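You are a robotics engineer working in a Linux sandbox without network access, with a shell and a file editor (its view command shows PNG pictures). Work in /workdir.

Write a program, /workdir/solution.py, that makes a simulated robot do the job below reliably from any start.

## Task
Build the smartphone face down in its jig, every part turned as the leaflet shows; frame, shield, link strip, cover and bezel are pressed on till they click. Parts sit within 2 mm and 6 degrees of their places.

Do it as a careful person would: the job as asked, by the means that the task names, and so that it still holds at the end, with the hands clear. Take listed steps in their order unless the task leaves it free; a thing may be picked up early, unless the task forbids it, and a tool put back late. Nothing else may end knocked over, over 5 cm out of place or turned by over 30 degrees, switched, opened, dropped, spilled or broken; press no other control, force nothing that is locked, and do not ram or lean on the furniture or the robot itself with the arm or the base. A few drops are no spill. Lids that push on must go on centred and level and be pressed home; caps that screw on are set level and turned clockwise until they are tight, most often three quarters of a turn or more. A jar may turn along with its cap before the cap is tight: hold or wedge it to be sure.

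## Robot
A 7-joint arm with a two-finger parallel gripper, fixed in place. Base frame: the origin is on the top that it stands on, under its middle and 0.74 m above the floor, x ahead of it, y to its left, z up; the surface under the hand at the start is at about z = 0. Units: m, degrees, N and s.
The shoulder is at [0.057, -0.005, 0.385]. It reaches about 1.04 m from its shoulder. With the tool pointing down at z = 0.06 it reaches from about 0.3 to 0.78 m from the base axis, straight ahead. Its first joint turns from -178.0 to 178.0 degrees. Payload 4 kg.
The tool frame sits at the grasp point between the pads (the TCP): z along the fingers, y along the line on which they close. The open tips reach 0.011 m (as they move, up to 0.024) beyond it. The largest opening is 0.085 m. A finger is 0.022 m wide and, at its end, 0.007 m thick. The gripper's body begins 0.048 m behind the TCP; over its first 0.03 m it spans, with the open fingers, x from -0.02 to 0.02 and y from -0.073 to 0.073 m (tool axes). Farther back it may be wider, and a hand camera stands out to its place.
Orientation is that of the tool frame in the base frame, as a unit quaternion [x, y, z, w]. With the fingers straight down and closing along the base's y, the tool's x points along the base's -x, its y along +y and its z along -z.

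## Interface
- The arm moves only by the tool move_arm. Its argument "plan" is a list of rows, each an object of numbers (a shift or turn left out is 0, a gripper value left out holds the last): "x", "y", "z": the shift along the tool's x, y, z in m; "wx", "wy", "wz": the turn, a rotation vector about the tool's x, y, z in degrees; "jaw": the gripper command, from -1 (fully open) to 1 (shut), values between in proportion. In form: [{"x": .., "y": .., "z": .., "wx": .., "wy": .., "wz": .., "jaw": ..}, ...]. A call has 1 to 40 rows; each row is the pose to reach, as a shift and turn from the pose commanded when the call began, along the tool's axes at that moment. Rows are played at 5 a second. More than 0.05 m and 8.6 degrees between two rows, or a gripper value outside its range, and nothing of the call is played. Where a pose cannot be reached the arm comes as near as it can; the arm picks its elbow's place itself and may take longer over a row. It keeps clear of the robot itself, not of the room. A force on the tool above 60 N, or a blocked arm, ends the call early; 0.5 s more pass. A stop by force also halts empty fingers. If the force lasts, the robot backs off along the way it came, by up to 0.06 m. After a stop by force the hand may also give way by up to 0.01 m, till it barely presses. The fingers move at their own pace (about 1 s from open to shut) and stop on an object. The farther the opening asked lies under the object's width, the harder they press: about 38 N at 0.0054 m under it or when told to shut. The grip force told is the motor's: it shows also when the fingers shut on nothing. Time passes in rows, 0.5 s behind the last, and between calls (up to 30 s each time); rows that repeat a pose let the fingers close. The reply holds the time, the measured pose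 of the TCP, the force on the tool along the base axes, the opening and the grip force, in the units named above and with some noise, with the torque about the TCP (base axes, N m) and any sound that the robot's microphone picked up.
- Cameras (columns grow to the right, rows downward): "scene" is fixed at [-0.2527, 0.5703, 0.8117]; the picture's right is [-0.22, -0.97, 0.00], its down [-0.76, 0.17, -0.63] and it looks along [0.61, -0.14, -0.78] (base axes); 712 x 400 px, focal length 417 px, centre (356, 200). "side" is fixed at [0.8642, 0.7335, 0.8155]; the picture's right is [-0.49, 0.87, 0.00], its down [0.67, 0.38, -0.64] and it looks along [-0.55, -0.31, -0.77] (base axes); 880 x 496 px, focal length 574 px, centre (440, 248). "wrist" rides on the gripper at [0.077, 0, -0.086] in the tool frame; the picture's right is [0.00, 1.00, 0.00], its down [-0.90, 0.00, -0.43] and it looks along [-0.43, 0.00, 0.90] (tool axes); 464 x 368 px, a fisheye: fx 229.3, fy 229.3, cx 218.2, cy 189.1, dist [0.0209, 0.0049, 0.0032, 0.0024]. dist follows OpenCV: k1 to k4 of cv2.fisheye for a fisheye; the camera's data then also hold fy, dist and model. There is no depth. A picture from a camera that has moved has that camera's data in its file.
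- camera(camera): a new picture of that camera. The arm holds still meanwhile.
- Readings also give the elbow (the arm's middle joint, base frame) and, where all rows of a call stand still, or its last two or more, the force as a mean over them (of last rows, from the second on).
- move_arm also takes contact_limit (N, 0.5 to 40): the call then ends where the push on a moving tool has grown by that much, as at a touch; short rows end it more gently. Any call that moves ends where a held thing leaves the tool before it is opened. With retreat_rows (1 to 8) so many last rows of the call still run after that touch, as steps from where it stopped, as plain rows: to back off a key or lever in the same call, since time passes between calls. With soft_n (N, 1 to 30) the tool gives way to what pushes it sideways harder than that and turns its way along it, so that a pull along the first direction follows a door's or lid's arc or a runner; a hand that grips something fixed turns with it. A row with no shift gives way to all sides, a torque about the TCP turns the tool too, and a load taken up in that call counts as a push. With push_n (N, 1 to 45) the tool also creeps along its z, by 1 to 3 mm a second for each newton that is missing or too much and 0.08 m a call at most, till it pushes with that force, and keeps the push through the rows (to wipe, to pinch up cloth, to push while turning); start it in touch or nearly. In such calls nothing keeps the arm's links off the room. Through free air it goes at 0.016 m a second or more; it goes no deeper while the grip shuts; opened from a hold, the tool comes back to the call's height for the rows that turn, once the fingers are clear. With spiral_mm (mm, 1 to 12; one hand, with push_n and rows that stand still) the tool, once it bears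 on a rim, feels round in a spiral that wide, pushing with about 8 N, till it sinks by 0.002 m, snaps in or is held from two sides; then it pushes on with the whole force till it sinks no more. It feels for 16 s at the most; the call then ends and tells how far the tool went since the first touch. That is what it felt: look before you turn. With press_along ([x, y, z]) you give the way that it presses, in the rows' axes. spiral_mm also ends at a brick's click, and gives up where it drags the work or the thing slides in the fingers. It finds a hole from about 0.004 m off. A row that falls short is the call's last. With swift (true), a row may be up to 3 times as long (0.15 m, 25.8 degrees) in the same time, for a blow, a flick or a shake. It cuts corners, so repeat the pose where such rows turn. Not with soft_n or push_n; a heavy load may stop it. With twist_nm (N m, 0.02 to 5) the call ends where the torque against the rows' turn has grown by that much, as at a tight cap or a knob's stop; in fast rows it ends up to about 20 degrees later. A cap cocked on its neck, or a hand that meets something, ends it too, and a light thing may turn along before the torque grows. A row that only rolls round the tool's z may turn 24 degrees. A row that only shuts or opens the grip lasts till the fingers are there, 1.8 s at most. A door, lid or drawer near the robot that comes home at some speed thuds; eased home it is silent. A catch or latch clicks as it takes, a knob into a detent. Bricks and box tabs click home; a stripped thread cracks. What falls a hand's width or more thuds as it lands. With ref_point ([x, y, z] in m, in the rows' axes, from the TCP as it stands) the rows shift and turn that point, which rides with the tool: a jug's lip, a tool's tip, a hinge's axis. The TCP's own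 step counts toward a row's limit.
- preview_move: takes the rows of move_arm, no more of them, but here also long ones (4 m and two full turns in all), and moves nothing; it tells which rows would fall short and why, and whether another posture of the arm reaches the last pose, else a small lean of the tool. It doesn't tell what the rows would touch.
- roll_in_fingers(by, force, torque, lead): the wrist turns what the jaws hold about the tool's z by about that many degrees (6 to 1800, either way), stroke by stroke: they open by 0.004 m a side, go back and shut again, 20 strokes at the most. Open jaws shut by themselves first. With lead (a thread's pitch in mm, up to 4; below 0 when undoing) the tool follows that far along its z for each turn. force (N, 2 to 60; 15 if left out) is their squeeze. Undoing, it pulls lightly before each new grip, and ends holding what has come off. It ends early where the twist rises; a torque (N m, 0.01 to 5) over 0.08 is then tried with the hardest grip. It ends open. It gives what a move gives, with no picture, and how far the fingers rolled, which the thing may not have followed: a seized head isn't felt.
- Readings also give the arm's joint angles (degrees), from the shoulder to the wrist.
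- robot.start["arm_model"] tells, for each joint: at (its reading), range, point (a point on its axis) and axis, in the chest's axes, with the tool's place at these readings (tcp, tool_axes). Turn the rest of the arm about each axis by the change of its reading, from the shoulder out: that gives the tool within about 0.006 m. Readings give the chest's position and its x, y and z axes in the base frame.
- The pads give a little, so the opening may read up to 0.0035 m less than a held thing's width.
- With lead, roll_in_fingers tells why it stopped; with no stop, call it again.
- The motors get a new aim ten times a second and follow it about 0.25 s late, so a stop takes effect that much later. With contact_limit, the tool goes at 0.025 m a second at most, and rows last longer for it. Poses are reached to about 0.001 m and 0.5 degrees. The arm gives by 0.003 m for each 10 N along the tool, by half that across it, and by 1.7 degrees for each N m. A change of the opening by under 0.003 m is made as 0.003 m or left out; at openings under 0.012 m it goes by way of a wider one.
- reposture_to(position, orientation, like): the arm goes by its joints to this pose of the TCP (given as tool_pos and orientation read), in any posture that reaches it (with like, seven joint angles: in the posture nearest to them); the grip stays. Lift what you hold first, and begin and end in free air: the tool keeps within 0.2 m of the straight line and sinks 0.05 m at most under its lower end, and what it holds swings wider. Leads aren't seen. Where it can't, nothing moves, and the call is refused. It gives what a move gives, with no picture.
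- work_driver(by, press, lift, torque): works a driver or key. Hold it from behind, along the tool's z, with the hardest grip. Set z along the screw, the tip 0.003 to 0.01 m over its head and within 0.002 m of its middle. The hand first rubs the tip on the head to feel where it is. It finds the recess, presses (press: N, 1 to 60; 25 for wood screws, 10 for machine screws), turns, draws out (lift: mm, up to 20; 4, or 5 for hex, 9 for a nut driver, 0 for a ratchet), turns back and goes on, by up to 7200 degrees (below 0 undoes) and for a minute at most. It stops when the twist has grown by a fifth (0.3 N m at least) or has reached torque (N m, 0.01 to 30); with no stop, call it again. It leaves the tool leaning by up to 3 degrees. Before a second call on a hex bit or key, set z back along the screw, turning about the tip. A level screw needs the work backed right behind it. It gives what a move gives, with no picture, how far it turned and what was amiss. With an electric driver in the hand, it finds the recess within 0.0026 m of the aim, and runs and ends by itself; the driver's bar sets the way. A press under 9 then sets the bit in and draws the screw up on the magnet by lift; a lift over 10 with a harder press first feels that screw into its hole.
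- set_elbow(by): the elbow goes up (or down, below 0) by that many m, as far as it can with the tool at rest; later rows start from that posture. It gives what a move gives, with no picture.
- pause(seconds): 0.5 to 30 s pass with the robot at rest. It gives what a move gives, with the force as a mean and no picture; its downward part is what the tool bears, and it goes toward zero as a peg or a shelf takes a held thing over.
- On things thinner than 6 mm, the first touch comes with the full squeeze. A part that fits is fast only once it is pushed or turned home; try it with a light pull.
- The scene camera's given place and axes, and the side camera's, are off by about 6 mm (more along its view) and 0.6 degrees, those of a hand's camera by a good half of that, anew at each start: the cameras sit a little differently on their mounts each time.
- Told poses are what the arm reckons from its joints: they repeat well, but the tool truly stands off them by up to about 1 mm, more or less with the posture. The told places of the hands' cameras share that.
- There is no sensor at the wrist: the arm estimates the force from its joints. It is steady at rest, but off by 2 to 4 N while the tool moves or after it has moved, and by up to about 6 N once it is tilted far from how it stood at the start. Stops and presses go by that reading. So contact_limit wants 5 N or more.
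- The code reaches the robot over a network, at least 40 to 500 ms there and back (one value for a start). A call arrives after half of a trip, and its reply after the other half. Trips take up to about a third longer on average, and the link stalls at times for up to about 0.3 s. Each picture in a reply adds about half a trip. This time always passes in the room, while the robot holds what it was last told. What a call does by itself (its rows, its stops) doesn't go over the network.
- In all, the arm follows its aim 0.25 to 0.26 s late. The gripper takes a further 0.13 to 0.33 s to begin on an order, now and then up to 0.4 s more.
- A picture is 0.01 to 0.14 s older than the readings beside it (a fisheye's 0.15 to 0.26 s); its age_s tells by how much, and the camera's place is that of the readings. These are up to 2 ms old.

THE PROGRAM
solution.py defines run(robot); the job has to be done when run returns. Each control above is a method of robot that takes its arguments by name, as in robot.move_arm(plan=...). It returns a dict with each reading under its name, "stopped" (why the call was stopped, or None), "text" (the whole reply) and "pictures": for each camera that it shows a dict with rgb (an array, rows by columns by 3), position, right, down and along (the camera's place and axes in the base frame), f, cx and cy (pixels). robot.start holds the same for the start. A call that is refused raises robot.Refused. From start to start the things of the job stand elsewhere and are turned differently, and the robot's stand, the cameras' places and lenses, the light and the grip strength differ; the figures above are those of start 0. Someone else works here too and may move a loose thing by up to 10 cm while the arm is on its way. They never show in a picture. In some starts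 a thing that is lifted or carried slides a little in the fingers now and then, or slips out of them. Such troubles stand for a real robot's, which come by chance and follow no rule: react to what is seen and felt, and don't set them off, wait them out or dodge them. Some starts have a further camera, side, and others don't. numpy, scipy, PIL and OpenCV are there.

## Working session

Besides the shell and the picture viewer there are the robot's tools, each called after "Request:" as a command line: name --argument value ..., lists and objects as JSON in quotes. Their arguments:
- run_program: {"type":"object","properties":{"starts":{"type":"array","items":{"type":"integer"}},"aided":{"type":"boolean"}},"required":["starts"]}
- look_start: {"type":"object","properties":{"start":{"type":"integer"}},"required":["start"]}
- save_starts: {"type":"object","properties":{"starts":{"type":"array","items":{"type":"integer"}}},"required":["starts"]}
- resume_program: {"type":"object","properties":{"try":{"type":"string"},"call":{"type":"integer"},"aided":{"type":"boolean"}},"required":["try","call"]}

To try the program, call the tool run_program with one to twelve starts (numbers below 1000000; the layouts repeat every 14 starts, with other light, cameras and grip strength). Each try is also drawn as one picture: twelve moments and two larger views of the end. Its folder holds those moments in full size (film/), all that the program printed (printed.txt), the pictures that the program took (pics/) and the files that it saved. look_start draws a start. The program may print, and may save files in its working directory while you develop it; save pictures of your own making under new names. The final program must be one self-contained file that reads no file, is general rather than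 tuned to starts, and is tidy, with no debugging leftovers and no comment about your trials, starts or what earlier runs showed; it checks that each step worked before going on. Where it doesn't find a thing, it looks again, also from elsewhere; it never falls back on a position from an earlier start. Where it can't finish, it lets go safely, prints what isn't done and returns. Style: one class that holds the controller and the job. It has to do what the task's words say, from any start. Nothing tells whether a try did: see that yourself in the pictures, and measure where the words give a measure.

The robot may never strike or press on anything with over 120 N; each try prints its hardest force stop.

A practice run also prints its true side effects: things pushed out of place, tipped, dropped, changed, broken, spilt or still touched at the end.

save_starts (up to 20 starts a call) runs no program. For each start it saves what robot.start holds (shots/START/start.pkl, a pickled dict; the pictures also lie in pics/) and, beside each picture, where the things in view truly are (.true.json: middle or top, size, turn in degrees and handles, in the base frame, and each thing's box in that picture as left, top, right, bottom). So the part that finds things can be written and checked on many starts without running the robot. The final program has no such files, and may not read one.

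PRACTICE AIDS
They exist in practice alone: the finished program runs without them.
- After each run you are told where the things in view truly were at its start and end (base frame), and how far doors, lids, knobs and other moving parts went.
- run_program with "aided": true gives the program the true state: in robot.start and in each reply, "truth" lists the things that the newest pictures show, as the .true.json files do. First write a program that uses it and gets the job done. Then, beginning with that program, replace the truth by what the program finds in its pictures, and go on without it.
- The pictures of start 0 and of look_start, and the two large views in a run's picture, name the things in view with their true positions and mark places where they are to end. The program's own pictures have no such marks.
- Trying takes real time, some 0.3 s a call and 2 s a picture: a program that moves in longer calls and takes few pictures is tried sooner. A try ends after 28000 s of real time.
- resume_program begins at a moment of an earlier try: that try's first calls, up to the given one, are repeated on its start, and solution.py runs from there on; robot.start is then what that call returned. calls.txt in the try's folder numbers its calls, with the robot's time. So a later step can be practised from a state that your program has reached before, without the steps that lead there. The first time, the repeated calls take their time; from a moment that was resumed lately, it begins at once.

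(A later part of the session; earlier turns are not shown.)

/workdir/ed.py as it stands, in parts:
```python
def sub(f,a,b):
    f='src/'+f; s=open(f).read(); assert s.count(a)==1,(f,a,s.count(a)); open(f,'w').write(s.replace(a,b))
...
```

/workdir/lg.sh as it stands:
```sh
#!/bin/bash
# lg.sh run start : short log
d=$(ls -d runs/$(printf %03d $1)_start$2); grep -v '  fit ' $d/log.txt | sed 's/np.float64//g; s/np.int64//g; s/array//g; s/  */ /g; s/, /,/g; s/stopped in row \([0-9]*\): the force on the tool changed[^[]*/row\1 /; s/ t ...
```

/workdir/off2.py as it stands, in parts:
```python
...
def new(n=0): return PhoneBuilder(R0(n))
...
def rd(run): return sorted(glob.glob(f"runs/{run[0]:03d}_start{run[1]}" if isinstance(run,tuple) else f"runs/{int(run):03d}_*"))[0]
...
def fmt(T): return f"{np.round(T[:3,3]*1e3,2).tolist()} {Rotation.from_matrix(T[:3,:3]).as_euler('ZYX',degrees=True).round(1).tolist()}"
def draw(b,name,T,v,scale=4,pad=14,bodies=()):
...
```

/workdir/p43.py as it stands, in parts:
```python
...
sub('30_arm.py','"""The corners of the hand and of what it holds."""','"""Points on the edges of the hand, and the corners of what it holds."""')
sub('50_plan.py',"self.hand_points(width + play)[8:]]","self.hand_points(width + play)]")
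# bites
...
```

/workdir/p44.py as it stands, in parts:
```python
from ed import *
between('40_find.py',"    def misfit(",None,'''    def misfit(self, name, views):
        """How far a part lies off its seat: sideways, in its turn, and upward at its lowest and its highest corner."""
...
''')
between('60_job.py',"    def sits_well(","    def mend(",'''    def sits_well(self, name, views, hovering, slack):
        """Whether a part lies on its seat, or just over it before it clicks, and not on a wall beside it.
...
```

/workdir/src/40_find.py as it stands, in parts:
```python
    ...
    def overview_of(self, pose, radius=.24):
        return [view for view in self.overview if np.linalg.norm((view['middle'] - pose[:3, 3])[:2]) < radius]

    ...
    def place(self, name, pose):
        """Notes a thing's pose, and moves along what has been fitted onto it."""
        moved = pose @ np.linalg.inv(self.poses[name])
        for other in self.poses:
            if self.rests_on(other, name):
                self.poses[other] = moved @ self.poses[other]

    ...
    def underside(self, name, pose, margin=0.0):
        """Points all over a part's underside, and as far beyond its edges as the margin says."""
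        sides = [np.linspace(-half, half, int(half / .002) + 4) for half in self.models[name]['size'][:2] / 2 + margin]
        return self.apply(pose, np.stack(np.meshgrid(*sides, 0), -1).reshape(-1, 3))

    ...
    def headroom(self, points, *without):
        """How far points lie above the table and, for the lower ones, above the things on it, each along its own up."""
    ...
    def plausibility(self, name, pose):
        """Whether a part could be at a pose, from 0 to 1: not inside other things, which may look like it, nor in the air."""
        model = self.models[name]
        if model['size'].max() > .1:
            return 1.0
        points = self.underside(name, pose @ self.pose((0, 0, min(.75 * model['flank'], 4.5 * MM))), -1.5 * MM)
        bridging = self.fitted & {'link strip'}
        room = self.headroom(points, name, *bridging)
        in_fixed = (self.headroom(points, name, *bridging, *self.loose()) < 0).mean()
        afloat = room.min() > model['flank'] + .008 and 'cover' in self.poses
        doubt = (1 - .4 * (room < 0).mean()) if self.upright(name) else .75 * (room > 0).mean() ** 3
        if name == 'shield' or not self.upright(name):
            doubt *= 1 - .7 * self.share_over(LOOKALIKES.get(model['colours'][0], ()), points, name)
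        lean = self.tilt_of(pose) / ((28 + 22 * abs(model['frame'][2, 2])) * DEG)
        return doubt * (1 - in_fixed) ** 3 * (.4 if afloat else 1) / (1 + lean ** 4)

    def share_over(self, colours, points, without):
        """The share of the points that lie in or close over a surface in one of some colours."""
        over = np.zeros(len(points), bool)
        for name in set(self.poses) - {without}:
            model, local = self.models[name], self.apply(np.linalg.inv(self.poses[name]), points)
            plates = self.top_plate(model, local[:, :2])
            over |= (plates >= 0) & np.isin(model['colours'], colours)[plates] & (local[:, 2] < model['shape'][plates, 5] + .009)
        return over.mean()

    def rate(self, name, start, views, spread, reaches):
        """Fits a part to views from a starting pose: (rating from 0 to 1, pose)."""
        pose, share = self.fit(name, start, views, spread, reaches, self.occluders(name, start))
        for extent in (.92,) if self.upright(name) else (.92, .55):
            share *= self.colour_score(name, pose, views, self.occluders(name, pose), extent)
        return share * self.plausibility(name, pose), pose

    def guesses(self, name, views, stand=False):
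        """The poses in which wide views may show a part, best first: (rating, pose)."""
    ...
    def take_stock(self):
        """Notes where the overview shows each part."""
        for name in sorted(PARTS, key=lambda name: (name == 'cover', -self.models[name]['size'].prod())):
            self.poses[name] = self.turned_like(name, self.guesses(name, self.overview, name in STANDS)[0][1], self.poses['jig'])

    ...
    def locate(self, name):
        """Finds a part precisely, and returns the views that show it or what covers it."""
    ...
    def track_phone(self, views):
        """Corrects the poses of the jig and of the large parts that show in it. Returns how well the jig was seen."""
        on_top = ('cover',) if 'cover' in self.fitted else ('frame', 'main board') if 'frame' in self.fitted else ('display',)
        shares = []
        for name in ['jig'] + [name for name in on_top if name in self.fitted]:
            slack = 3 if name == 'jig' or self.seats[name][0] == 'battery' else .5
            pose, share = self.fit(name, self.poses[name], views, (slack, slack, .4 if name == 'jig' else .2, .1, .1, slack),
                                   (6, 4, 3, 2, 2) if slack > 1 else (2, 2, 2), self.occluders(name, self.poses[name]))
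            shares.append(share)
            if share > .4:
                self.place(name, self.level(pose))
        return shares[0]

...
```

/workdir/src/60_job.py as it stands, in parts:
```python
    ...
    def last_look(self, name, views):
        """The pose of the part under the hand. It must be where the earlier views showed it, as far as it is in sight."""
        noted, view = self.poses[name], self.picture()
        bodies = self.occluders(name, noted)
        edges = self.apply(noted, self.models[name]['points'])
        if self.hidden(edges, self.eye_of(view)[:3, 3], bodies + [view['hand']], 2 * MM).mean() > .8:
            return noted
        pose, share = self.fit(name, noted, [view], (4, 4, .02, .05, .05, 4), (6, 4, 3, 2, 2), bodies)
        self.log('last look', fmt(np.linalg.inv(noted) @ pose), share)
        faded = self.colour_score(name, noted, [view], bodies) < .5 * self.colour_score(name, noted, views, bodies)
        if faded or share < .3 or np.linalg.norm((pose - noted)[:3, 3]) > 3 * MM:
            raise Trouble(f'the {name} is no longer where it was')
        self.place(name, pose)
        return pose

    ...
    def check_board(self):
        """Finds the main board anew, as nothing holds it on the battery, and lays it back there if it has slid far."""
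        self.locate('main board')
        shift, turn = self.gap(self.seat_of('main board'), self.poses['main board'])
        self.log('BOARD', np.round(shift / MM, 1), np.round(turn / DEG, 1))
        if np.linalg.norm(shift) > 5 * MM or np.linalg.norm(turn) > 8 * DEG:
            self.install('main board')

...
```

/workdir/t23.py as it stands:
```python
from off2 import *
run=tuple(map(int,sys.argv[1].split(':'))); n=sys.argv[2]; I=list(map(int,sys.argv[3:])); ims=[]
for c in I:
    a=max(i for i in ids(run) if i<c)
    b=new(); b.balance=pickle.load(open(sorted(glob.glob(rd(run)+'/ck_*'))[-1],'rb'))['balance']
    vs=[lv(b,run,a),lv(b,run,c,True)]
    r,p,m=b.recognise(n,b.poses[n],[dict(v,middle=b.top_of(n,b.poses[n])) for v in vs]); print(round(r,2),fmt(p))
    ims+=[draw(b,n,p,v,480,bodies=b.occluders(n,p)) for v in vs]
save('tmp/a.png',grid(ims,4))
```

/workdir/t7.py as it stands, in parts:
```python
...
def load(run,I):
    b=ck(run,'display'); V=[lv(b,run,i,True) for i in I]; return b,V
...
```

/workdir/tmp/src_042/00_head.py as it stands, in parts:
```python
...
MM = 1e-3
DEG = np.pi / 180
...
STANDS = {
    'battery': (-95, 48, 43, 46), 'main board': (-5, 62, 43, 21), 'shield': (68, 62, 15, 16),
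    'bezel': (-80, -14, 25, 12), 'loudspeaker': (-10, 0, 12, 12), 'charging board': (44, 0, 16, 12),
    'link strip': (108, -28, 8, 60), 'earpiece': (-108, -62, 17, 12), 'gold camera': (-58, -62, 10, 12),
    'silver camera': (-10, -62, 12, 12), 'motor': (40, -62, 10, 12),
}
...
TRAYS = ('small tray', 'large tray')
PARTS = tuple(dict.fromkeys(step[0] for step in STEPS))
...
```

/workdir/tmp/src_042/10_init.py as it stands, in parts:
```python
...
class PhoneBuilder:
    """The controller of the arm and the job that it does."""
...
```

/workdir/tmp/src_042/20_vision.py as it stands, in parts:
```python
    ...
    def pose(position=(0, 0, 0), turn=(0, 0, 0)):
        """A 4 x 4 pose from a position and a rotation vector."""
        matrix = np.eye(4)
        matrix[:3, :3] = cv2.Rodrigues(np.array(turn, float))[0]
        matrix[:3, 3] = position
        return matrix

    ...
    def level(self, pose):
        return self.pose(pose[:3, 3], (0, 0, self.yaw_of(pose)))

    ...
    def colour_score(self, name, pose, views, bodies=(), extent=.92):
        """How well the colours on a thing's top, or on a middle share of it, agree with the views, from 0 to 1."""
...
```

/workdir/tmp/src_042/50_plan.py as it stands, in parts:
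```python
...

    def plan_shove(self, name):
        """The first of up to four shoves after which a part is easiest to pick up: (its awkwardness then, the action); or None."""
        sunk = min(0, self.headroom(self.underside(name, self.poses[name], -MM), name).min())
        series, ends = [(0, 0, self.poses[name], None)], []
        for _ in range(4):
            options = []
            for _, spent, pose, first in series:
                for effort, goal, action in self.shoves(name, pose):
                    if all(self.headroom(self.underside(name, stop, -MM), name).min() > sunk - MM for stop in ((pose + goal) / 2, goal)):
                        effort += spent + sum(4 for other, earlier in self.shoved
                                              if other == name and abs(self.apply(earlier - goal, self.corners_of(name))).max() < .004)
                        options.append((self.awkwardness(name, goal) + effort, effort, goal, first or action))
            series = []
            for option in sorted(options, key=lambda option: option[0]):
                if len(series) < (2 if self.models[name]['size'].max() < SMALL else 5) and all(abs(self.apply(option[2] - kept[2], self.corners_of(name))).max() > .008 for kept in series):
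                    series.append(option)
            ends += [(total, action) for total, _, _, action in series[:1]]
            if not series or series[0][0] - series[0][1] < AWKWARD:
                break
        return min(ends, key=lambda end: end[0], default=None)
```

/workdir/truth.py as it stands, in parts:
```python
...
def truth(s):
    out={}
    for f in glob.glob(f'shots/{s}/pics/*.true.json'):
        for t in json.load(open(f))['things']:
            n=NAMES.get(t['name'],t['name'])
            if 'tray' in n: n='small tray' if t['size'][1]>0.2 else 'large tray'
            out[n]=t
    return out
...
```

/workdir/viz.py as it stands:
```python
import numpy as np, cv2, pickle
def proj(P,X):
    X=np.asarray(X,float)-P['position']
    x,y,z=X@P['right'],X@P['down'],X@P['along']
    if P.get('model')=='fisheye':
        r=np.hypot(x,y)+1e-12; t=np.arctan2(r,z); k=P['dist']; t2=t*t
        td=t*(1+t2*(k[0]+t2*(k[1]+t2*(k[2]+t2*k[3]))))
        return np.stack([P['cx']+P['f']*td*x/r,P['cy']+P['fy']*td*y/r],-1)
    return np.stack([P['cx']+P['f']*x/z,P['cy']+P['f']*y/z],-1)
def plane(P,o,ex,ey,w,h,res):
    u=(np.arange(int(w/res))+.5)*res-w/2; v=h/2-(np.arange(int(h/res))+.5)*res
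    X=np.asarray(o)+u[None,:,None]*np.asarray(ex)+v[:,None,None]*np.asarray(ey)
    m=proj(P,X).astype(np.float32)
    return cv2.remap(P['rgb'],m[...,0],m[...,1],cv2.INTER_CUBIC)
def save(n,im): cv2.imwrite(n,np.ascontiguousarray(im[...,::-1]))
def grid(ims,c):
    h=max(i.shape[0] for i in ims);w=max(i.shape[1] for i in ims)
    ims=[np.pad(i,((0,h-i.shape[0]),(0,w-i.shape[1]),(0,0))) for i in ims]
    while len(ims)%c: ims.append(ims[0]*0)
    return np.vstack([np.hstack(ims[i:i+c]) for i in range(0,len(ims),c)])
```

```bash
cd /workdir && for s in "118 loudspeaker" "126 bezel" "133 silver" "135 charging" "135 bezel" "136 charging" "136 loudspeaker" "137 bezel" "137 shield" "114 shield"; do set -- $s; echo "== $s"; W=110 ./lg.sh 42 $1 | grep -E "(RATING|MISFIT|PLAN|pressed) $2" | sed 's/RATING [a-z ]*/R /;s/MISFIT [a-z ]*/M /;s/hold.*//' | head -9 | tr '\n' ' ' | cut -c1-520; echo; done; W=170 ./lg.sh 42 137 | grep -B8 -A3 SLIP | head -16
```

```text
== 118 loudspeaker
[261] R 0.28 [230.43,338.61,9.29] [88.3,-10.9,3.4]  [276] R 0.62 [151.69,327.29,9.76] [88.0,-0.0,-0.0]  [280] PLAN loudspeaker [151.6,326.99,10.76] [178.0,-0.0,-0.0]  [309] R 0.61 [409.88,357.61,25.76] [-180.0,-0.0,-0.0]  [312] M [0.76,0.05,0.61] [0.1,-5.9,-0.6] rise 1.45 

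== 126 bezel
[886] R 0.51 [179.54,388.01,10.62] [179.9,0.0,-0.0]  [886] PLAN bezel [179.53,388.05,10.76] [179.9,0.0,-0.0]  [916] R 0.3 [329.11,300.46,35.96] [-179.8,-0.7,11.8]  [933] R 0.38 [329.07,301.38,36.2] [0.1,0.0,0.0]  [933] M [-0.27,1.27,1.67] [0.8,-0.7,13.4] rise 3.49 [949] R 0.43 [328.55,302.68,35.95] [178.7,0.0,-0.0]  [949] M [-0.05,0.28,1.26] [0.1,0.5,6.3] rise 2.16 [954] pressed bezel [-0.3,0.88,0.96] [0.1,0.2,0.0] [ 0.6 -0.1 5.6] [963] R 0.4 [328.87,302.26,34.35] [178.4,0.0,-0.0]  

== 133 silver
[116] R 0.12 [422.73,370.48,31.45] [175.3,-2.8,20.1]  [132] R 0.41 [257.08,388.84,17.0] [-179.8,0.0,0.0] [-0.0,-0.0,7.0] [180.0,0.0,180.0] [419] R 0.34 [258.79,386.66,14.9] [-179.7,-0.0,-0.0] [-0.0,-2.6,7.3] [0.0,0.0,-90.0] [433] R 0.99 [159.09,386.29,10.56] [0.0,0.0,-0.0]  [437] PLAN silver camera [159.09,386.4,10.96] [-179.9,-0.0,-0.0]  [468] R 0.91 [369.64,253.04,25.56] [-179.5,-0.0,-0.0]  [472] M [0.26,-0.44,-0.31] [0.0,-1.2,-1.9] rise 0.08 

== 135 charging
[438] R 0.44 [235.78,154.9,12.38] [135.3,0.0,-0.0]  [444] PLAN charging board [235.23,154.97,11.06] [135.2,0.0,0.0]  [478] R 0.5 [457.86,-23.08,25.38] [135.4,-0.0,-0.0]  [481] M [-0.02,-0.09,-0.09] [-0.1,-1.5,1.2] rise 0.32 [1371] R 0.22 [459.66,-21.62,26.07] [134.9,12.8,-35.3]  [1388] R 0.16 [459.53,-21.92,24.94] [139.4,9.4,-33.1]  [1394] R 0.1 [497.15,-225.51,6.35] [139.6,0.0,-0.0] [-0.0,-0.0,4.7] [180.0,0.0,180.0] [1400] R 0.05 [579.45,-71.68,9.79] [114.1,0.0,0.0] [-0.0,-0.0,4.7] [180.0,0.0,180.0] [1423] R 0.14 

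== 135 bezel
[1583] R 0.44 [332.22,77.05,10.29] [134.8,0.0,-0.0]  [1591] PLAN bezel [332.5,77.17,11.04] [134.8,0.0,-0.0]  [1626] R 0.28 [376.12,-91.19,36.76] [135.2,-0.4,21.0]  [1645] R 0.35 [377.42,-89.91,36.21] [135.2,-0.0,-0.0]  [1674] R 0.16 [469.57,-14.61,20.14] [136.3,3.7,28.7] [-0.0,-0.0,4.2] [180.0,0.0,180.0] [1674] M [-0.07,-0.14,1.19] [0.6,-0.8,0.9] rise 1.51 [1683] pressed bezel [0.19,0.05,0.61] [0.1,-0.1,0.1] [1.8 2.2 2.9] [1693] R 0.38 [377.45,-89.87,34.65] [135.4,0.0,-0.0]  [1693] M [-0.01,-0.38,0.27] [0.7,0.7,-2.

== 136 charging
[202] R 0.39 [306.03,170.53,10.66] [134.9,-0.0,-0.0]  [204] PLAN charging board [306.1,170.51,10.96] [134.9,-0.0,-0.0]  [233] R 0.42 [527.68,-21.65,25.27] [135.7,0.0,-0.0]  [236] M [0.1,-0.21,-0.16] [0.2,0.7,0.1] rise -0.03 [839] R 0.28 [527.91,-21.95,26.0] [134.2,6.8,1.5]  [854] R 0.02 [679.36,-181.86,4.39] [53.9,0.0,0.0] [-0.0,-0.0,4.7] [180.0,0.0,180.0] [860] R 0.02 [686.18,-172.14,5.64] [53.3,0.0,-0.0] [-0.0,-0.0,4.7] [180.0,0.0,180.0] [866] R 0.51 [527.99,-21.86,26.32] [134.7,6.2,2.1]  [869] M [-0.11,-0.33,0.8

== 136 loudspeaker
[247] R 0.7 [343.97,131.27,11.48] [134.3,-0.0,-0.0]  [251] PLAN loudspeaker [343.88,131.38,10.97] [134.4,-0.0,-0.0]  [283] R 0.54 [540.82,-35.71,25.88] [134.6,-0.0,0.0]  [286] M [0.38,0.43,0.76] [0.2,-3.6,3.3] rise 1.65 [878] R 0.3 [543.2,-34.35,25.7] [133.6,0.4,-15.9]  [895] R 0.21 [399.91,97.49,8.88] [45.6,11.9,-3.0]  [907] R 0.36 [543.95,-34.52,25.62] [137.2,8.9,-16.1]  [919] R 0.45 [542.21,-35.05,26.06] [44.5,-0.0,0.0]  [922] M [0.06,-0.39,-0.31] [-0.6,1.0,-1.3] rise -0.01 

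== 137 bezel
[878] R 0.01 [381.86,75.36,15.98] [37.6,-5.3,4.0]  [893] R 0.55 [353.48,170.22,3.92] [94.2,-0.0,-0.0]  [899] PLAN bezel [353.48,170.24,3.96] [94.2,-0.0,-0.0]  [932] R 0.55 [447.31,-89.81,35.76] [134.8,0.0,0.0]  [932] M [-0.26,-0.24,1.46] [0.3,0.0,0.2] rise 1.48 [937] pressed bezel [-0.84,-0.02,1.27] [0.1,0.2,0.1] [-1.4 1.3 4.2] [945] R 0.55 [447.11,-89.94,34.55] [134.7,-0.0,-0.0]  [945] M [-0.47,0.21,-0.34] [0.2,0.3,-1.0] rise -0.14 

== 137 shield
[66] R 0.21 [545.2,-240.03,11.34] [84.4,11.9,-20.8]  [78] R 0.2 [547.5,-238.0,18.54] [166.1,-8.2,-16.1]  [84] R 0.16 [564.94,-210.74,12.02] [77.7,3.3,3.0]  [90] R 0.2 [539.3,-205.45,11.94] [78.4,0.0,-0.0]  [115] R 0.82 [391.04,122.04,7.4] [32.9,24.7,-1.8]  [634] R 0.01 [398.26,93.29,15.17] [33.0,-7.6,14.9]  [650] R 0.71 [353.54,197.73,5.16] [11.2,0.0,0.0]  [658] PLAN shield [353.75,197.6,3.96] [-169.2,-0.0,-0.0]  [697] R 0.83 [503.95,-71.11,36.22] [133.7,0.0,0.0]  

== 114 shield
[65] R 0.11 [718.52,-214.26,12.14] [104.5,-5.4,-0.1]  [77] R 0.26 [750.15,-191.67,16.55] [17.1,11.8,-23.5]  [83] R 0.13 [686.84,-221.78,11.52] [14.7,-2.4,-0.5]  [89] R 0.17 [719.93,-199.15,27.62] [103.4,0.0,-0.0] [-1.4,-0.0,9.25] [0.0,90.0,0.0] [113] R 0.92 [426.41,-26.33,10.47] [15.0,-0.0,-0.0]  [676] R 0.91 [426.32,-26.42,11.22] [-164.5,0.0,0.0]  [676] PLAN shield [426.27,-26.27,10.76] [-164.3,0.0,0.0]  [714] R 0.77 [573.8,-138.78,36.73] [135.7,0.0,0.0]  [714] M [-0.08,0.75,1.99] [0.9,3.7,2.0] rise 2.92 

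[777] pressed strip 24 [-0.2 0.7 2. ] [-1.05 -0.34 39.97] 1
[780] ===== main board cpu 87
[788] RATING main board 0.79 [501.47,-57.35,30.74] [138.4,0.0,0.0] 
[788] carry main board 3.3 hardness 0 shove None
[788] PLAN main board [501.43,-57.37,30.58] [138.3,0.0,0.0] hold [0.0,0.0,20.46] [90.0,0.0,0.0] cost 3.3024 width 0.0523 bite 0.0012
[792] last look [0.21,0.34,0.0] [-0.3,-0.0,0.0] 0.8828325512567076
[794] at grip [0.31,0.07,0.05] [-0.2,0.1,0.1]
[795] closed [0.24,-0.01,-0.15] [-0.2,0.1,0.1] 0.0524 16.8 [-0.75 1.14 2.12]
[798] SLIP reposture_to None [471.0,-81.3,68.7] [-135.3,-0.1,-0.0] 0.0524 0.4
[798] TROUBLE the main board slipped out of the fingers
[805] RATING main board 0.81 [470.3,-80.62,26.05] [135.2,0.0,0.0] 
[805] MISFIT main board [0.36,-1.02,0.68] [1.0,0.4,4.0] rise 1.77
```

```bash
cd /workdir && python3 t23.py 42:135 'charging board' 438 1371 && cp tmp/a.png tmp/a1.png && python3 t23.py 42:136 'charging board' 202 839 && cp tmp/a.png tmp/a2.png && python3 t23.py 42:135 bezel 1583 1626 && cp tmp/a.png tmp/a3.png && python3 t23.py 42:126 bezel 916 963 && python3 -c "
import cv2,numpy as np
I=[cv2.imread(f'tmp/a{k}.png') for k in (1,2,3,'')]
w=max(i.shape[1] for i in I)
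cv2.imwrite('tmp/a.png',np.vstack([np.pad(i,((0,0),(0,w-i.shape[1]),(0,0))) for i in I]))"
```

```text
0.44 [235.78, 154.9, 12.38] [135.3, 0.0, -0.0]
0.22 [459.66, -21.6, 26.12] [135.0, 12.8, -35.2]
0.39 [306.03, 170.53, 10.66] [134.9, -0.0, -0.0]
0.28 [527.89, -21.97, 26.0] [134.3, 6.7, 1.8]
0.44 [332.22, 77.05, 10.29] [134.8, 0.0, -0.0]
0.37 [377.26, -90.03, 36.17] [135.4, -0.0, -0.0]
0.3 [329.11, 300.46, 35.96] [-179.8, -0.7, 11.8]
0.4 [328.87, 302.26, 34.35] [178.4, 0.0, -0.0]
```

View /workdir/tmp/a.png

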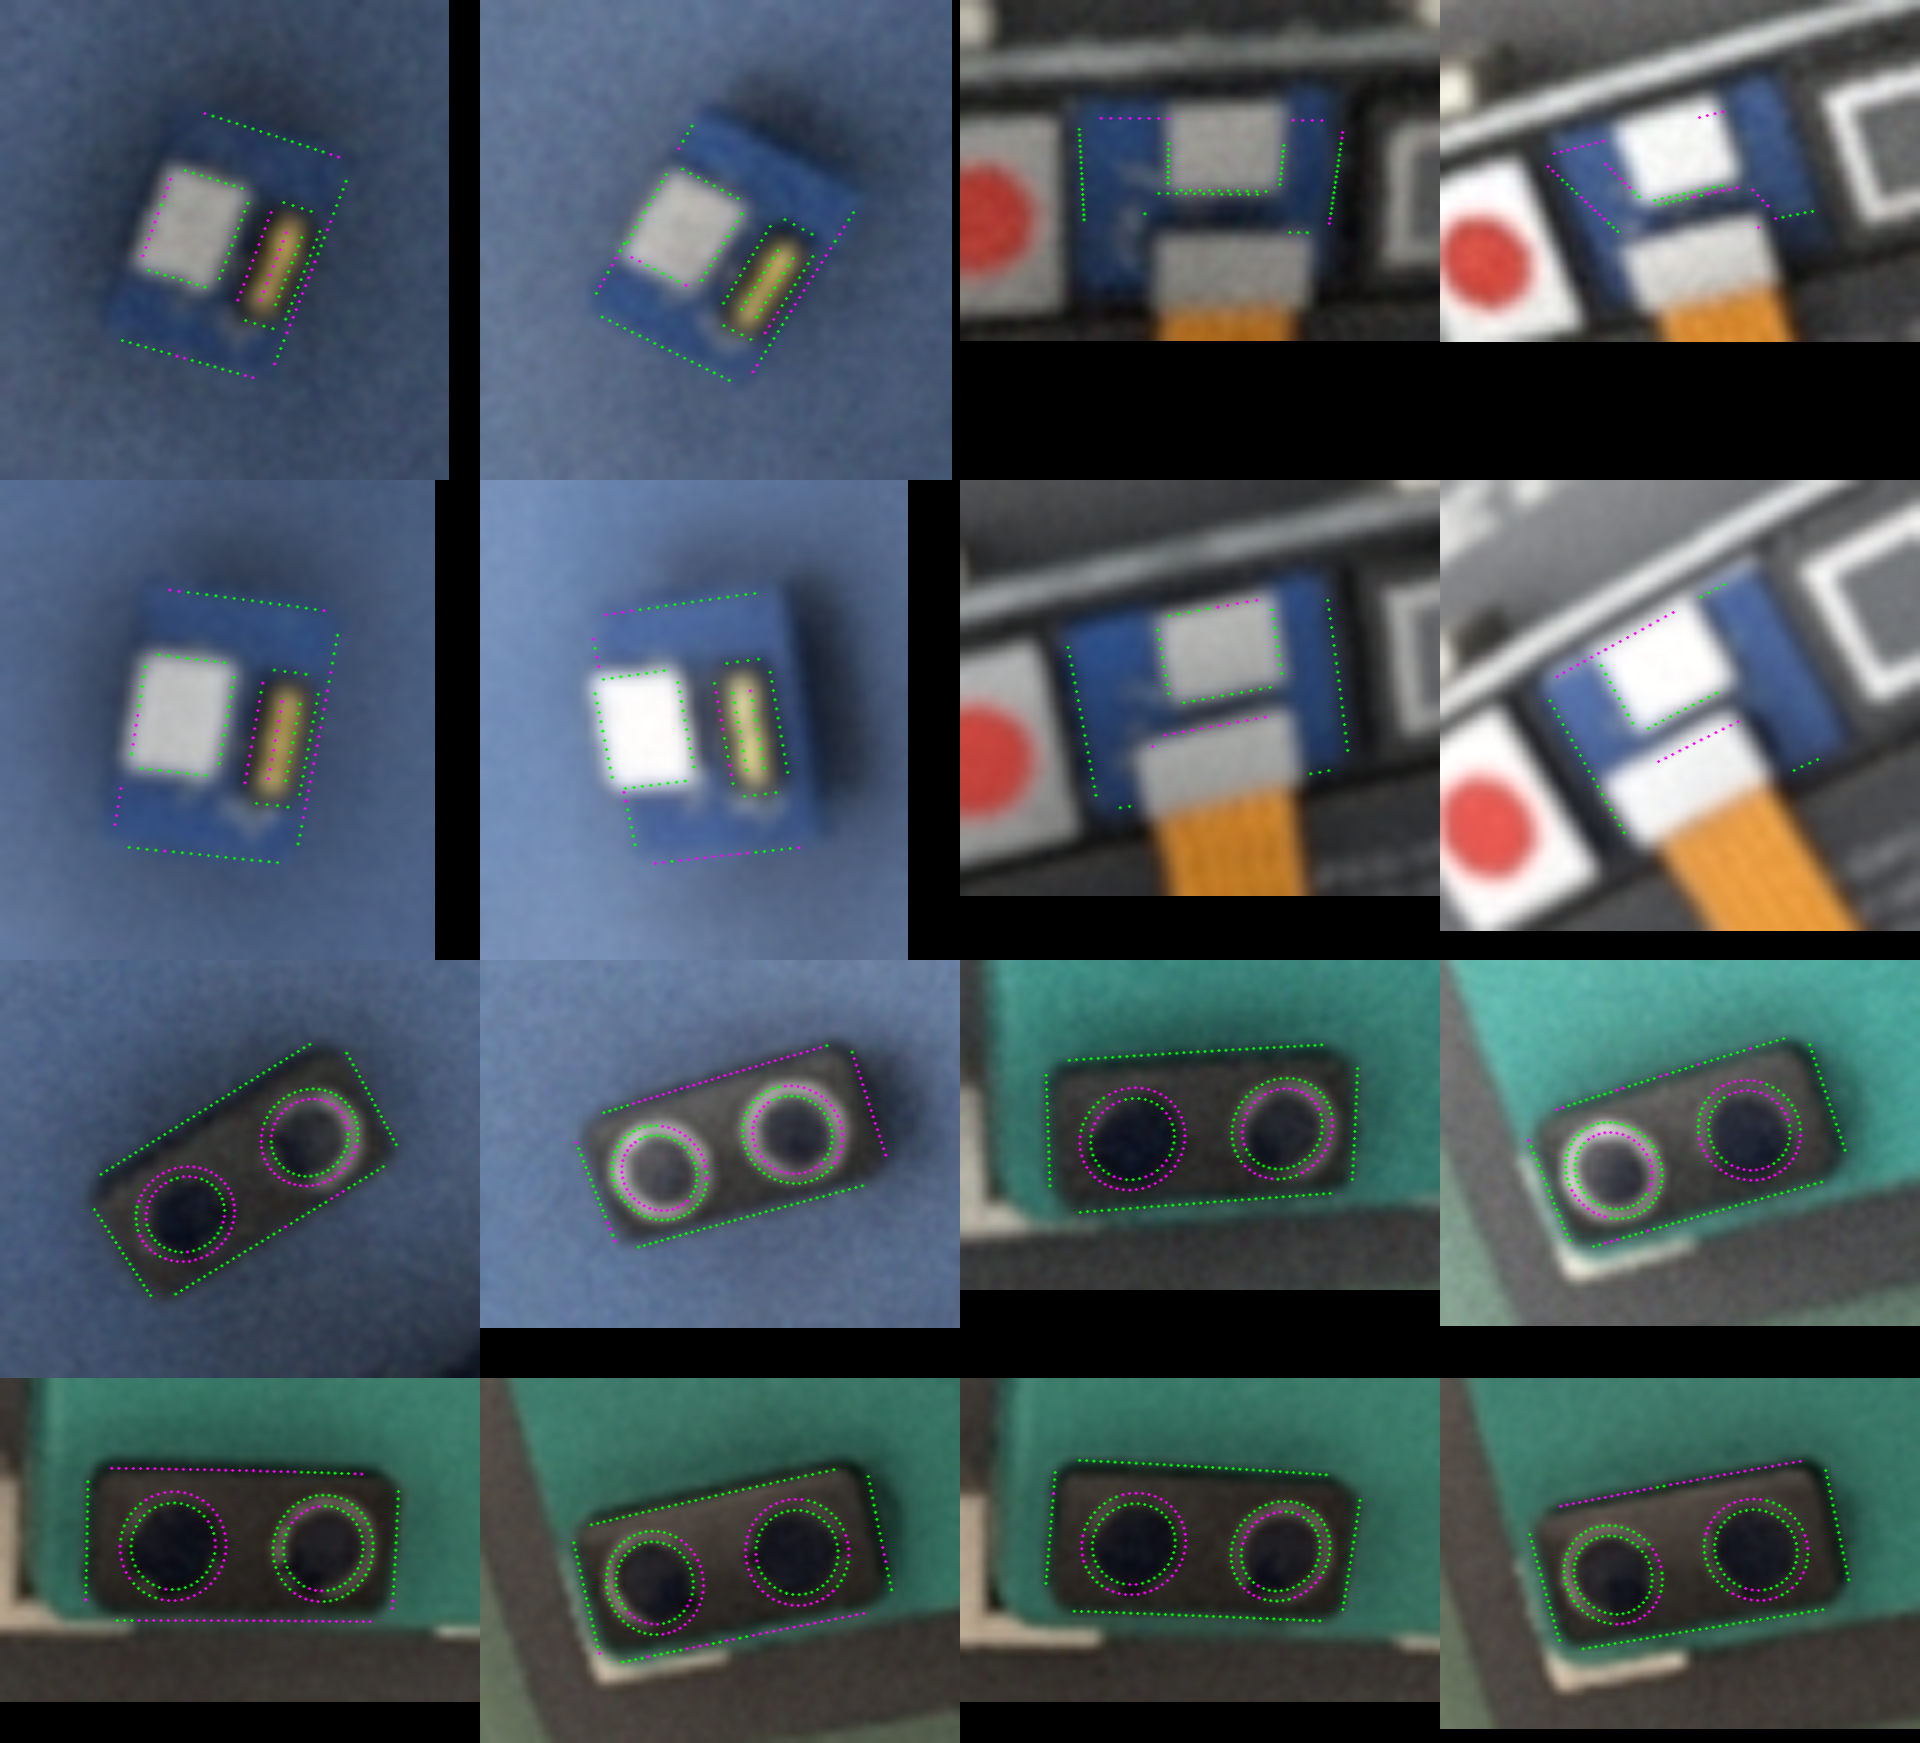

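```bash
cd /workdir && cat bench.py; ls runs/042_start133 | grep -v '^v\|^ck'; cat > p45.py <<'E'
from ed import *
sub('50_plan.py',"""        sunk = min(0, self.headroom(self.underside(name, self.poses[name], -MM), name).min())
        series, ends = [(0, 0, self.poses[name], None)], []
""","""        overlap, series, ends = self.overlap(name, self.poses[name]), [(0, 0, self.poses[name], None)], []
""")
sub('50_plan.py',"""if all(self.headroom(self.underside(name, stop, -MM), name).min() > sunk - MM for stop in ((pose + goal) / 2, goal)):""",
"""if all(self.overlap(name, stop) <= overlap for stop in ((pose + goal) / 2, goal)):""")
sub('50_plan.py',"""    def plan_shove(self, name):""","""    def overlap(self, name, pose):
        \"\"\"The share of a part's underside that would be within other things at a pose.\"\"\"
        return (self.headroom(self.underside(name, pose, -MM), name) < -1.5 * MM).mean()

    def plan_shove(self, name):""")
sub('40_find.py',"""        \"\"\"Corrects the poses of the jig and of the large parts that show in it. Returns how well the jig was seen.\"\"\"
        on_top = ('cover',) if 'cover' in self.fitted else ('frame', 'main board') if 'frame' in self.fitted else ('display',)
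""","""        \"\"\"Corrects the poses of the jig and of the large parts that show in it. Returns how well the jig was seen.\"\"\"
        on_top = ['cover'] if 'cover' in self.fitted else ['frame'] if 'frame' in self.fitted else ['display']
        if on_top == ['frame'] and self.held != 'link strip':  # the fingers that hold the strip hide the board
            on_top.append('main board')
""")
sub('60_job.py',"""        self.locate('main board')
        shift, turn""","""        views = self.locate('main board')
        self.place('main board', self.level(self.poses['main board']))
        self.track_phone(views)
        shift, turn""")
sub('60_job.py',"bodies) < .5 * self.colour_score","bodies) < .3 * self.colour_score")
sub('40_find.py',"model['shape'][plates, 5] + .009)","model['shape'][plates, 5] + .016)")
sub('40_find.py',"""        points = self.underside(name, pose @ self.pose((0, 0, min(.75 * model['flank'], 4.5 * MM))), -1.5 * MM)
""","""        level = min(.75 * model['flank'], 4.5 * MM)
        points = self.underside(name, pose @ self.pose((0, 0, level)), -1.5 * MM)
""")
sub('40_find.py',"room.min() > model['flank'] + .008 and","room.min() > level + .008 and")
E
python3 p45.py
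```

```text
"""bench.py RUNS names-regex : recognise again; writes tmp/bench.pkl"""
import os; os.environ['OMP_NUM_THREADS']=os.environ['OPENBLAS_NUM_THREADS']='1'
from t7 import *
import multiprocessing as mp, warnings
warnings.simplefilter('ignore'); cv2.setNumThreads(1)
PhoneBuilder.log=lambda *a:None
SIGHT=np.array([-np.sin(17*DEG),0,np.cos(17*DEG)])
def job(a):
    run,name,I,r,T,att=a
    b,V=load(run,I); guess=b.poses[name]
    rays=[(b.apply(v['tool'],CAMERA), v['tool'][:3,:3]@b.pose(turn=(s*DEG,0,0))[:3,:3]@SIGHT) for v,s in zip(V,(-17,17))]
    A=sum(np.eye(3)-np.outer(d,d) for _,d in rays); pt=np.linalg.solve(A,sum((np.eye(3)-np.outer(d,d))@o for o,d in rays))
    if np.linalg.norm((pt-b.top_of(name,guess))[:2])>.008: guess=b.shifted(b.level(guess),(pt-b.top_of(name,b.level(guess)))*(1,1,0)); guess=b.rested(name,guess)
    for v in V: v['middle']=b.top_of(name,guess)
    r2,T2,m=b.recognise(name,guess,V)
    return run,name,I,r,T,att,r2,T2,m['frame'],b.seat_of(name)
if __name__=='__main__':
    jobs=[]
    for d in sorted(sum((glob.glob(f'runs/{int(r):03d}_*') for r in sys.argv[1].split(',')),[])):
        run=(int(d[5:8]),int(d.split('start')[1])); al=ids(run); cnt={}
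        for l in open(d+'/log.txt'):
            m=re.match(r'\[(\d+) t[\d.]+\] RATING ([a-z ]+) ([\d.]+) (\[.*?\]) (\[.*?\])(.*)',l)
            if m and re.search(sys.argv[2],m[2]):
                cnt[m[2]]=cnt.get(m[2],0)+1
                if cnt[m[2]]>12: continue
                T=np.eye(4); T[:3,3]=np.array(eval(m[4]))*MM; T[:3,:3]=Rotation.from_euler('ZYX',eval(m[5]),degrees=True).as_matrix()
                jobs.append((run,m[2],[k for k in al if k<=int(m[1])][-2:],float(m[3]),T,bool(m[6].strip())))
    with mp.Pool(os.cpu_count()) as p: R=p.map(job,jobs,2)
    for name in sorted({r[1] for r in R}):
        Q=[r for r in R if r[1]==name]; good=[r for r in Q if r[3]>.3]
        print(f'{name:15s} n={len(Q)} old {np.mean([r[3] for r in good]):.2f} new {np.mean([r[6] for r in good]):.2f}')
        for run,_,I,r,T,att,r2,T2,F,seat in Q:
            moved=np.linalg.norm((T-T2)[:3,3])>.002 or att!=(F[2,2]<1)
            if max(r,r2)>.2 and (moved or r2<.36<r or r<.2<r2-.1) or att and r>.25:
                near=np.linalg.norm((T2-seat)[:2,3])<.006
                print('   ',run,I,'old',r,'T'*att,fmt(np.linalg.inv(seat)@T if near else T),'new %.2f'%r2,('F' if F[2,2]<-.5 else 'E' if F[2,2]<.5 else ''),fmt(np.linalg.inv(seat)@T2 if near else T2))
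calls.txt
film
film.png
log.txt
pics
printed.txt
solution.py
trace.txt
```

```bash
cd /workdir && cat truth.py; cat > t24.py <<'E'
"""take_stock benchmark: t24.py RUNS [v]"""
import os; os.environ['OMP_NUM_THREADS']=os.environ['OPENBLAS_NUM_THREADS']='1'
from off2 import *
import multiprocessing as mp, warnings
warnings.simplefilter('ignore'); cv2.setNumThreads(1)
PhoneBuilder.log=lambda *a:None
def job(d):
    run=(int(d[5:8]),int(d.split('start')[1])); st=pickle.load(open(sorted(glob.glob(d+'/ck_*'))[0],'rb'))
    b=new(); b.__dict__.update({k:st[k] for k in ('overview','mount','balance','table','leaflet')}); b.poses={k:st['poses'][k] for k in ('jig',)+TRAYS}
    b.take_stock(); T=truth(run[1]%14); out=[]
    for n in PARTS:
        if n in T:
            e=[np.linalg.norm(P[n][:2,3]-T[n]['centre'][:2])/MM for P in (st['poses'],b.poses)]
            if max(e)>9: out.append(f'{n} old {e[0]:.0f} new {e[1]:.0f}'+(' '+fmt(b.poses[n]) if e[1]>9 else ''))
    return f'{run} L{run[1]%14} '+'; '.join(out) if out else None
if __name__=='__main__':
    D=sorted(sum((glob.glob(f'runs/{int(r):03d}_*') for r in sys.argv[1].split(',')),[]))
    with mp.Pool(2) as p: print('\n'.join(filter(None,p.map(job,D,1))))
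E
time python3 t24.py 42,37,35
```

```text
import json,glob,numpy as np
NAMES={'phone jig':'jig','display panel':'display','phone frame':'frame','teal phone cover':'cover','copper shield':'shield','black loudspeaker':'loudspeaker','blue charging board':'charging board','vibration motor':'motor','green main board':'main board','white earpiece':'earpiece','gold camera':'gold camera','silver camera':'silver camera','flat phone battery':'battery','orange link strip':'link strip','camera bezel':'bezel','smartphone leaflet':'leaflet'}
def truth(s):
    out={}
    for f in glob.glob(f'shots/{s}/pics/*.true.json'):
        for t in json.load(open(f))['things']:
            n=NAMES.get(t['name'],t['name'])
            if 'tray' in n: n='small tray' if t['size'][1]>0.2 else 'large tray'
            out[n]=t
    return out
if __name__=='__main__':
  for s in range(14):
    T=truth(s); print('---',s,[n for n in T if n not in NAMES.values()])
    for n in ('jig','leaflet','small tray','large tray','display','frame','cover','battery','shield','bezel','link strip','main board'):
        if n in T:
            t=T[n]; c=t['centre']; r=np.hypot(c[0]-.06,c[1]); az=np.degrees(np.arctan2(c[1],c[0]-.06))
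            print(f"{n[:5]}({c[0]:.3f},{c[1]:.3f},{c[2]*1e3:.0f}) y{t['yaw']:.0f} t{t['tilt']} r{r:.2f} a{az:.0f}",end=' | ')
    print()
(35, 104) L6 shield old 331 new 2
(35, 25) L11 gold camera old 315 new 0
(37, 121) L9 shield old 612 new 583 [749.51, -307.43, 13.62] [117.2, 0.1, 0.4]
(37, 123) L11 shield old 390 new 390 [550.88, -233.27, 20.28] [76.2, 3.6, 6.4]; bezel old 178 new 178 [538.13, -12.72, 26.59] [132.8, 11.5, -15.5]
(42, 114) L2 shield old 359 new 2
(42, 118) L6 loudspeaker old 85 new 85 [235.14, 336.08, 15.42] [-177.2, 0.2, -0.7]
(42, 129) L3 cover old 11 new 11 [784.16, -340.71, 13.9] [137.9, -19.1, -8.0]
(42, 133) L7 silver camera old 258 new 258 [417.15, 370.42, 28.4] [-179.2, -2.6, 17.8]; battery old 20 new 20 [-0.73, 303.71, 4.9] [155.3, 12.0, -2.5]
(42, 135) L9 shield old 615 new 615 [773.72, -328.07, 20.25] [118.2, 0.3, -3.4]
(42, 137) L11 shield old 392 new 392 [545.67, -238.04, 13.55] [80.2, 7.2, -2.5]
real	5m3.436s
user	9m37.470s
sys	0m14.289s
```

```bash
cd /workdir && cat > t25.py <<'E'
import os
from off2 import *
PhoneBuilder.log=lambda *a:None
ims=[]
for a in sys.argv[1:]:
    r,s,n=a.split(':'); run=(int(r),int(s)); st=pickle.load(open(sorted(glob.glob(rd(run)+'/ck_*'))[0],'rb'))
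    b=new(); b.__dict__.update({k:st[k] for k in ('overview','mount','balance','table','leaflet')}); b.poses={k:st['poses'][k] for k in ('jig',)+TRAYS}
    order=sorted(PARTS, key=lambda name: (name == 'cover', -b.models[name]['size'].prod()))
    for k in order[:order.index(n)]: b.poses[k]=st['poses'][k]
    t=truth(run[1]%14)[n]; print(a,'true',t['centre'],t['yaw'],t['tilt'])
    for r,p in b.guesses(n,b.overview,n in STANDS)[:4]: print('   %.2f'%r,fmt(p),'pl %.2f'%b.plausibility(n,p),'col %.2f'%b.colour_score(n,p,b.overview_of(p)))
    P=b.pose(np.array(t['centre'])-(0,0,.002),(0,0,t['yaw']*DEG)); r,p=b.rate(n,P,b.overview_of(P),(8,8,5,8,8,10),(6,4,3,2,2)); print('   from truth %.2f'%r,fmt(p),'pl %.2f'%b.plausibility(n,p),'col %.2f'%b.colour_score(n,p,b.overview_of(p)))
    ims+=[draw(b,n,p,v,300) for v in b.overview_of(P)[:2]]
save('tmp/a.png',grid(ims,6))
E
python3 t25.py 42:135:shield 42:137:shield 37:123:bezel 42:118:loudspeaker '42:133:silver camera'
```

```text
42:135:shield true [0.286, 0.046, 0.01] 119.0 29
   0.52 [773.72, -328.07, 20.25] [118.2, 0.3, -3.4] pl 0.65 col 0.79
   0.17 [751.17, -309.61, 12.61] [116.9, -3.0, 3.3] pl 0.30 col 0.91
   0.11 [735.27, -278.75, 16.21] [26.9, 0.2, 2.3] pl 0.30 col 0.96
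   0.10 [741.57, -291.52, 15.8] [25.7, 0.5, -1.7] pl 0.30 col 0.98
   from truth 0.15 [287.82, 44.67, 6.75] [118.4, 17.7, -3.1] pl 0.32 col 0.65
42:137:shield true [0.392, 0.123, 0.009] 34.0 26
   0.24 [545.67, -238.04, 13.55] [80.2, 7.2, -2.5] pl 0.45 col 0.80
   0.14 [565.58, -209.83, 11.66] [167.2, -5.0, 3.4] pl 0.23 col 0.93
   0.13 [539.08, -205.14, 11.33] [79.3, 3.8, -3.7] pl 0.22 col 0.92
   0.08 [234.31, 154.67, 10.94] [130.8, -0.0, 0.0] pl 1.00 col 0.03
   from truth 0.62 [391.64, 121.38, 4.51] [32.7, 18.3, -6.0] pl 0.76 col 0.88
37:123:bezel true [0.4, 0.1, 0.013] 128.0 27
   0.22 [538.13, -12.72, 26.59] [132.8, 11.5, -15.5] pl 0.98 col 0.87
   0.16 [394.72, 96.4, 11.2] [131.0, 0.0, 0.0] pl 1.00 col 0.39
   0.15 [618.22, -103.37, 12.33] [30.7, 4.6, 18.5] pl 0.80 col 0.79
   0.10 [444.52, -106.8, 18.58] [154.8, -1.3, 2.9] pl 1.00 col 0.95
   from truth 0.54 [401.39, 100.04, 10.0] [128.7, 1.2, -3.3] pl 1.00 col 0.89
42:118:loudspeaker true [0.151, 0.326, 0.014] 178.0 0
   0.37 [235.14, 336.08, 15.42] [92.8, -0.7, -0.2] pl 1.00 col 0.50
   0.30 [151.97, 326.63, 10.52] [-180.0, 0.0, 0.0] pl 1.00 col 0.37
   0.17 [330.45, 441.23, -1.25] [150.2, -6.3, -1.9] pl 0.90 col 0.58
   0.14 [380.87, 369.65, 19.28] [-0.7, -2.4, 2.9] pl 1.00 col 0.56
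   from truth 0.27 [152.43, 327.33, 8.88] [179.6, 3.8, -2.8] pl 1.00 col 0.43
42:133:silver camera true [0.16, 0.387, 0.015] 180.0 0
   0.30 [417.15, 370.42, 28.4] [0.8, 2.6, -17.8] pl 0.98 col 0.67
   0.22 [158.62, 386.66, 10.94] [180.0, 0.0, -0.0] pl 1.00 col 0.19
   0.21 [351.38, 246.02, 27.76] [0.2, 0.1, -0.8] pl 1.00 col 0.75
   0.21 [698.36, 393.18, 17.38] [24.9, 35.9, -2.9] pl 0.77 col 0.66
   from truth 0.02 [158.09, 384.71, 6.47] [172.9, 11.7, 24.8] pl 0.13 col 0.26
```

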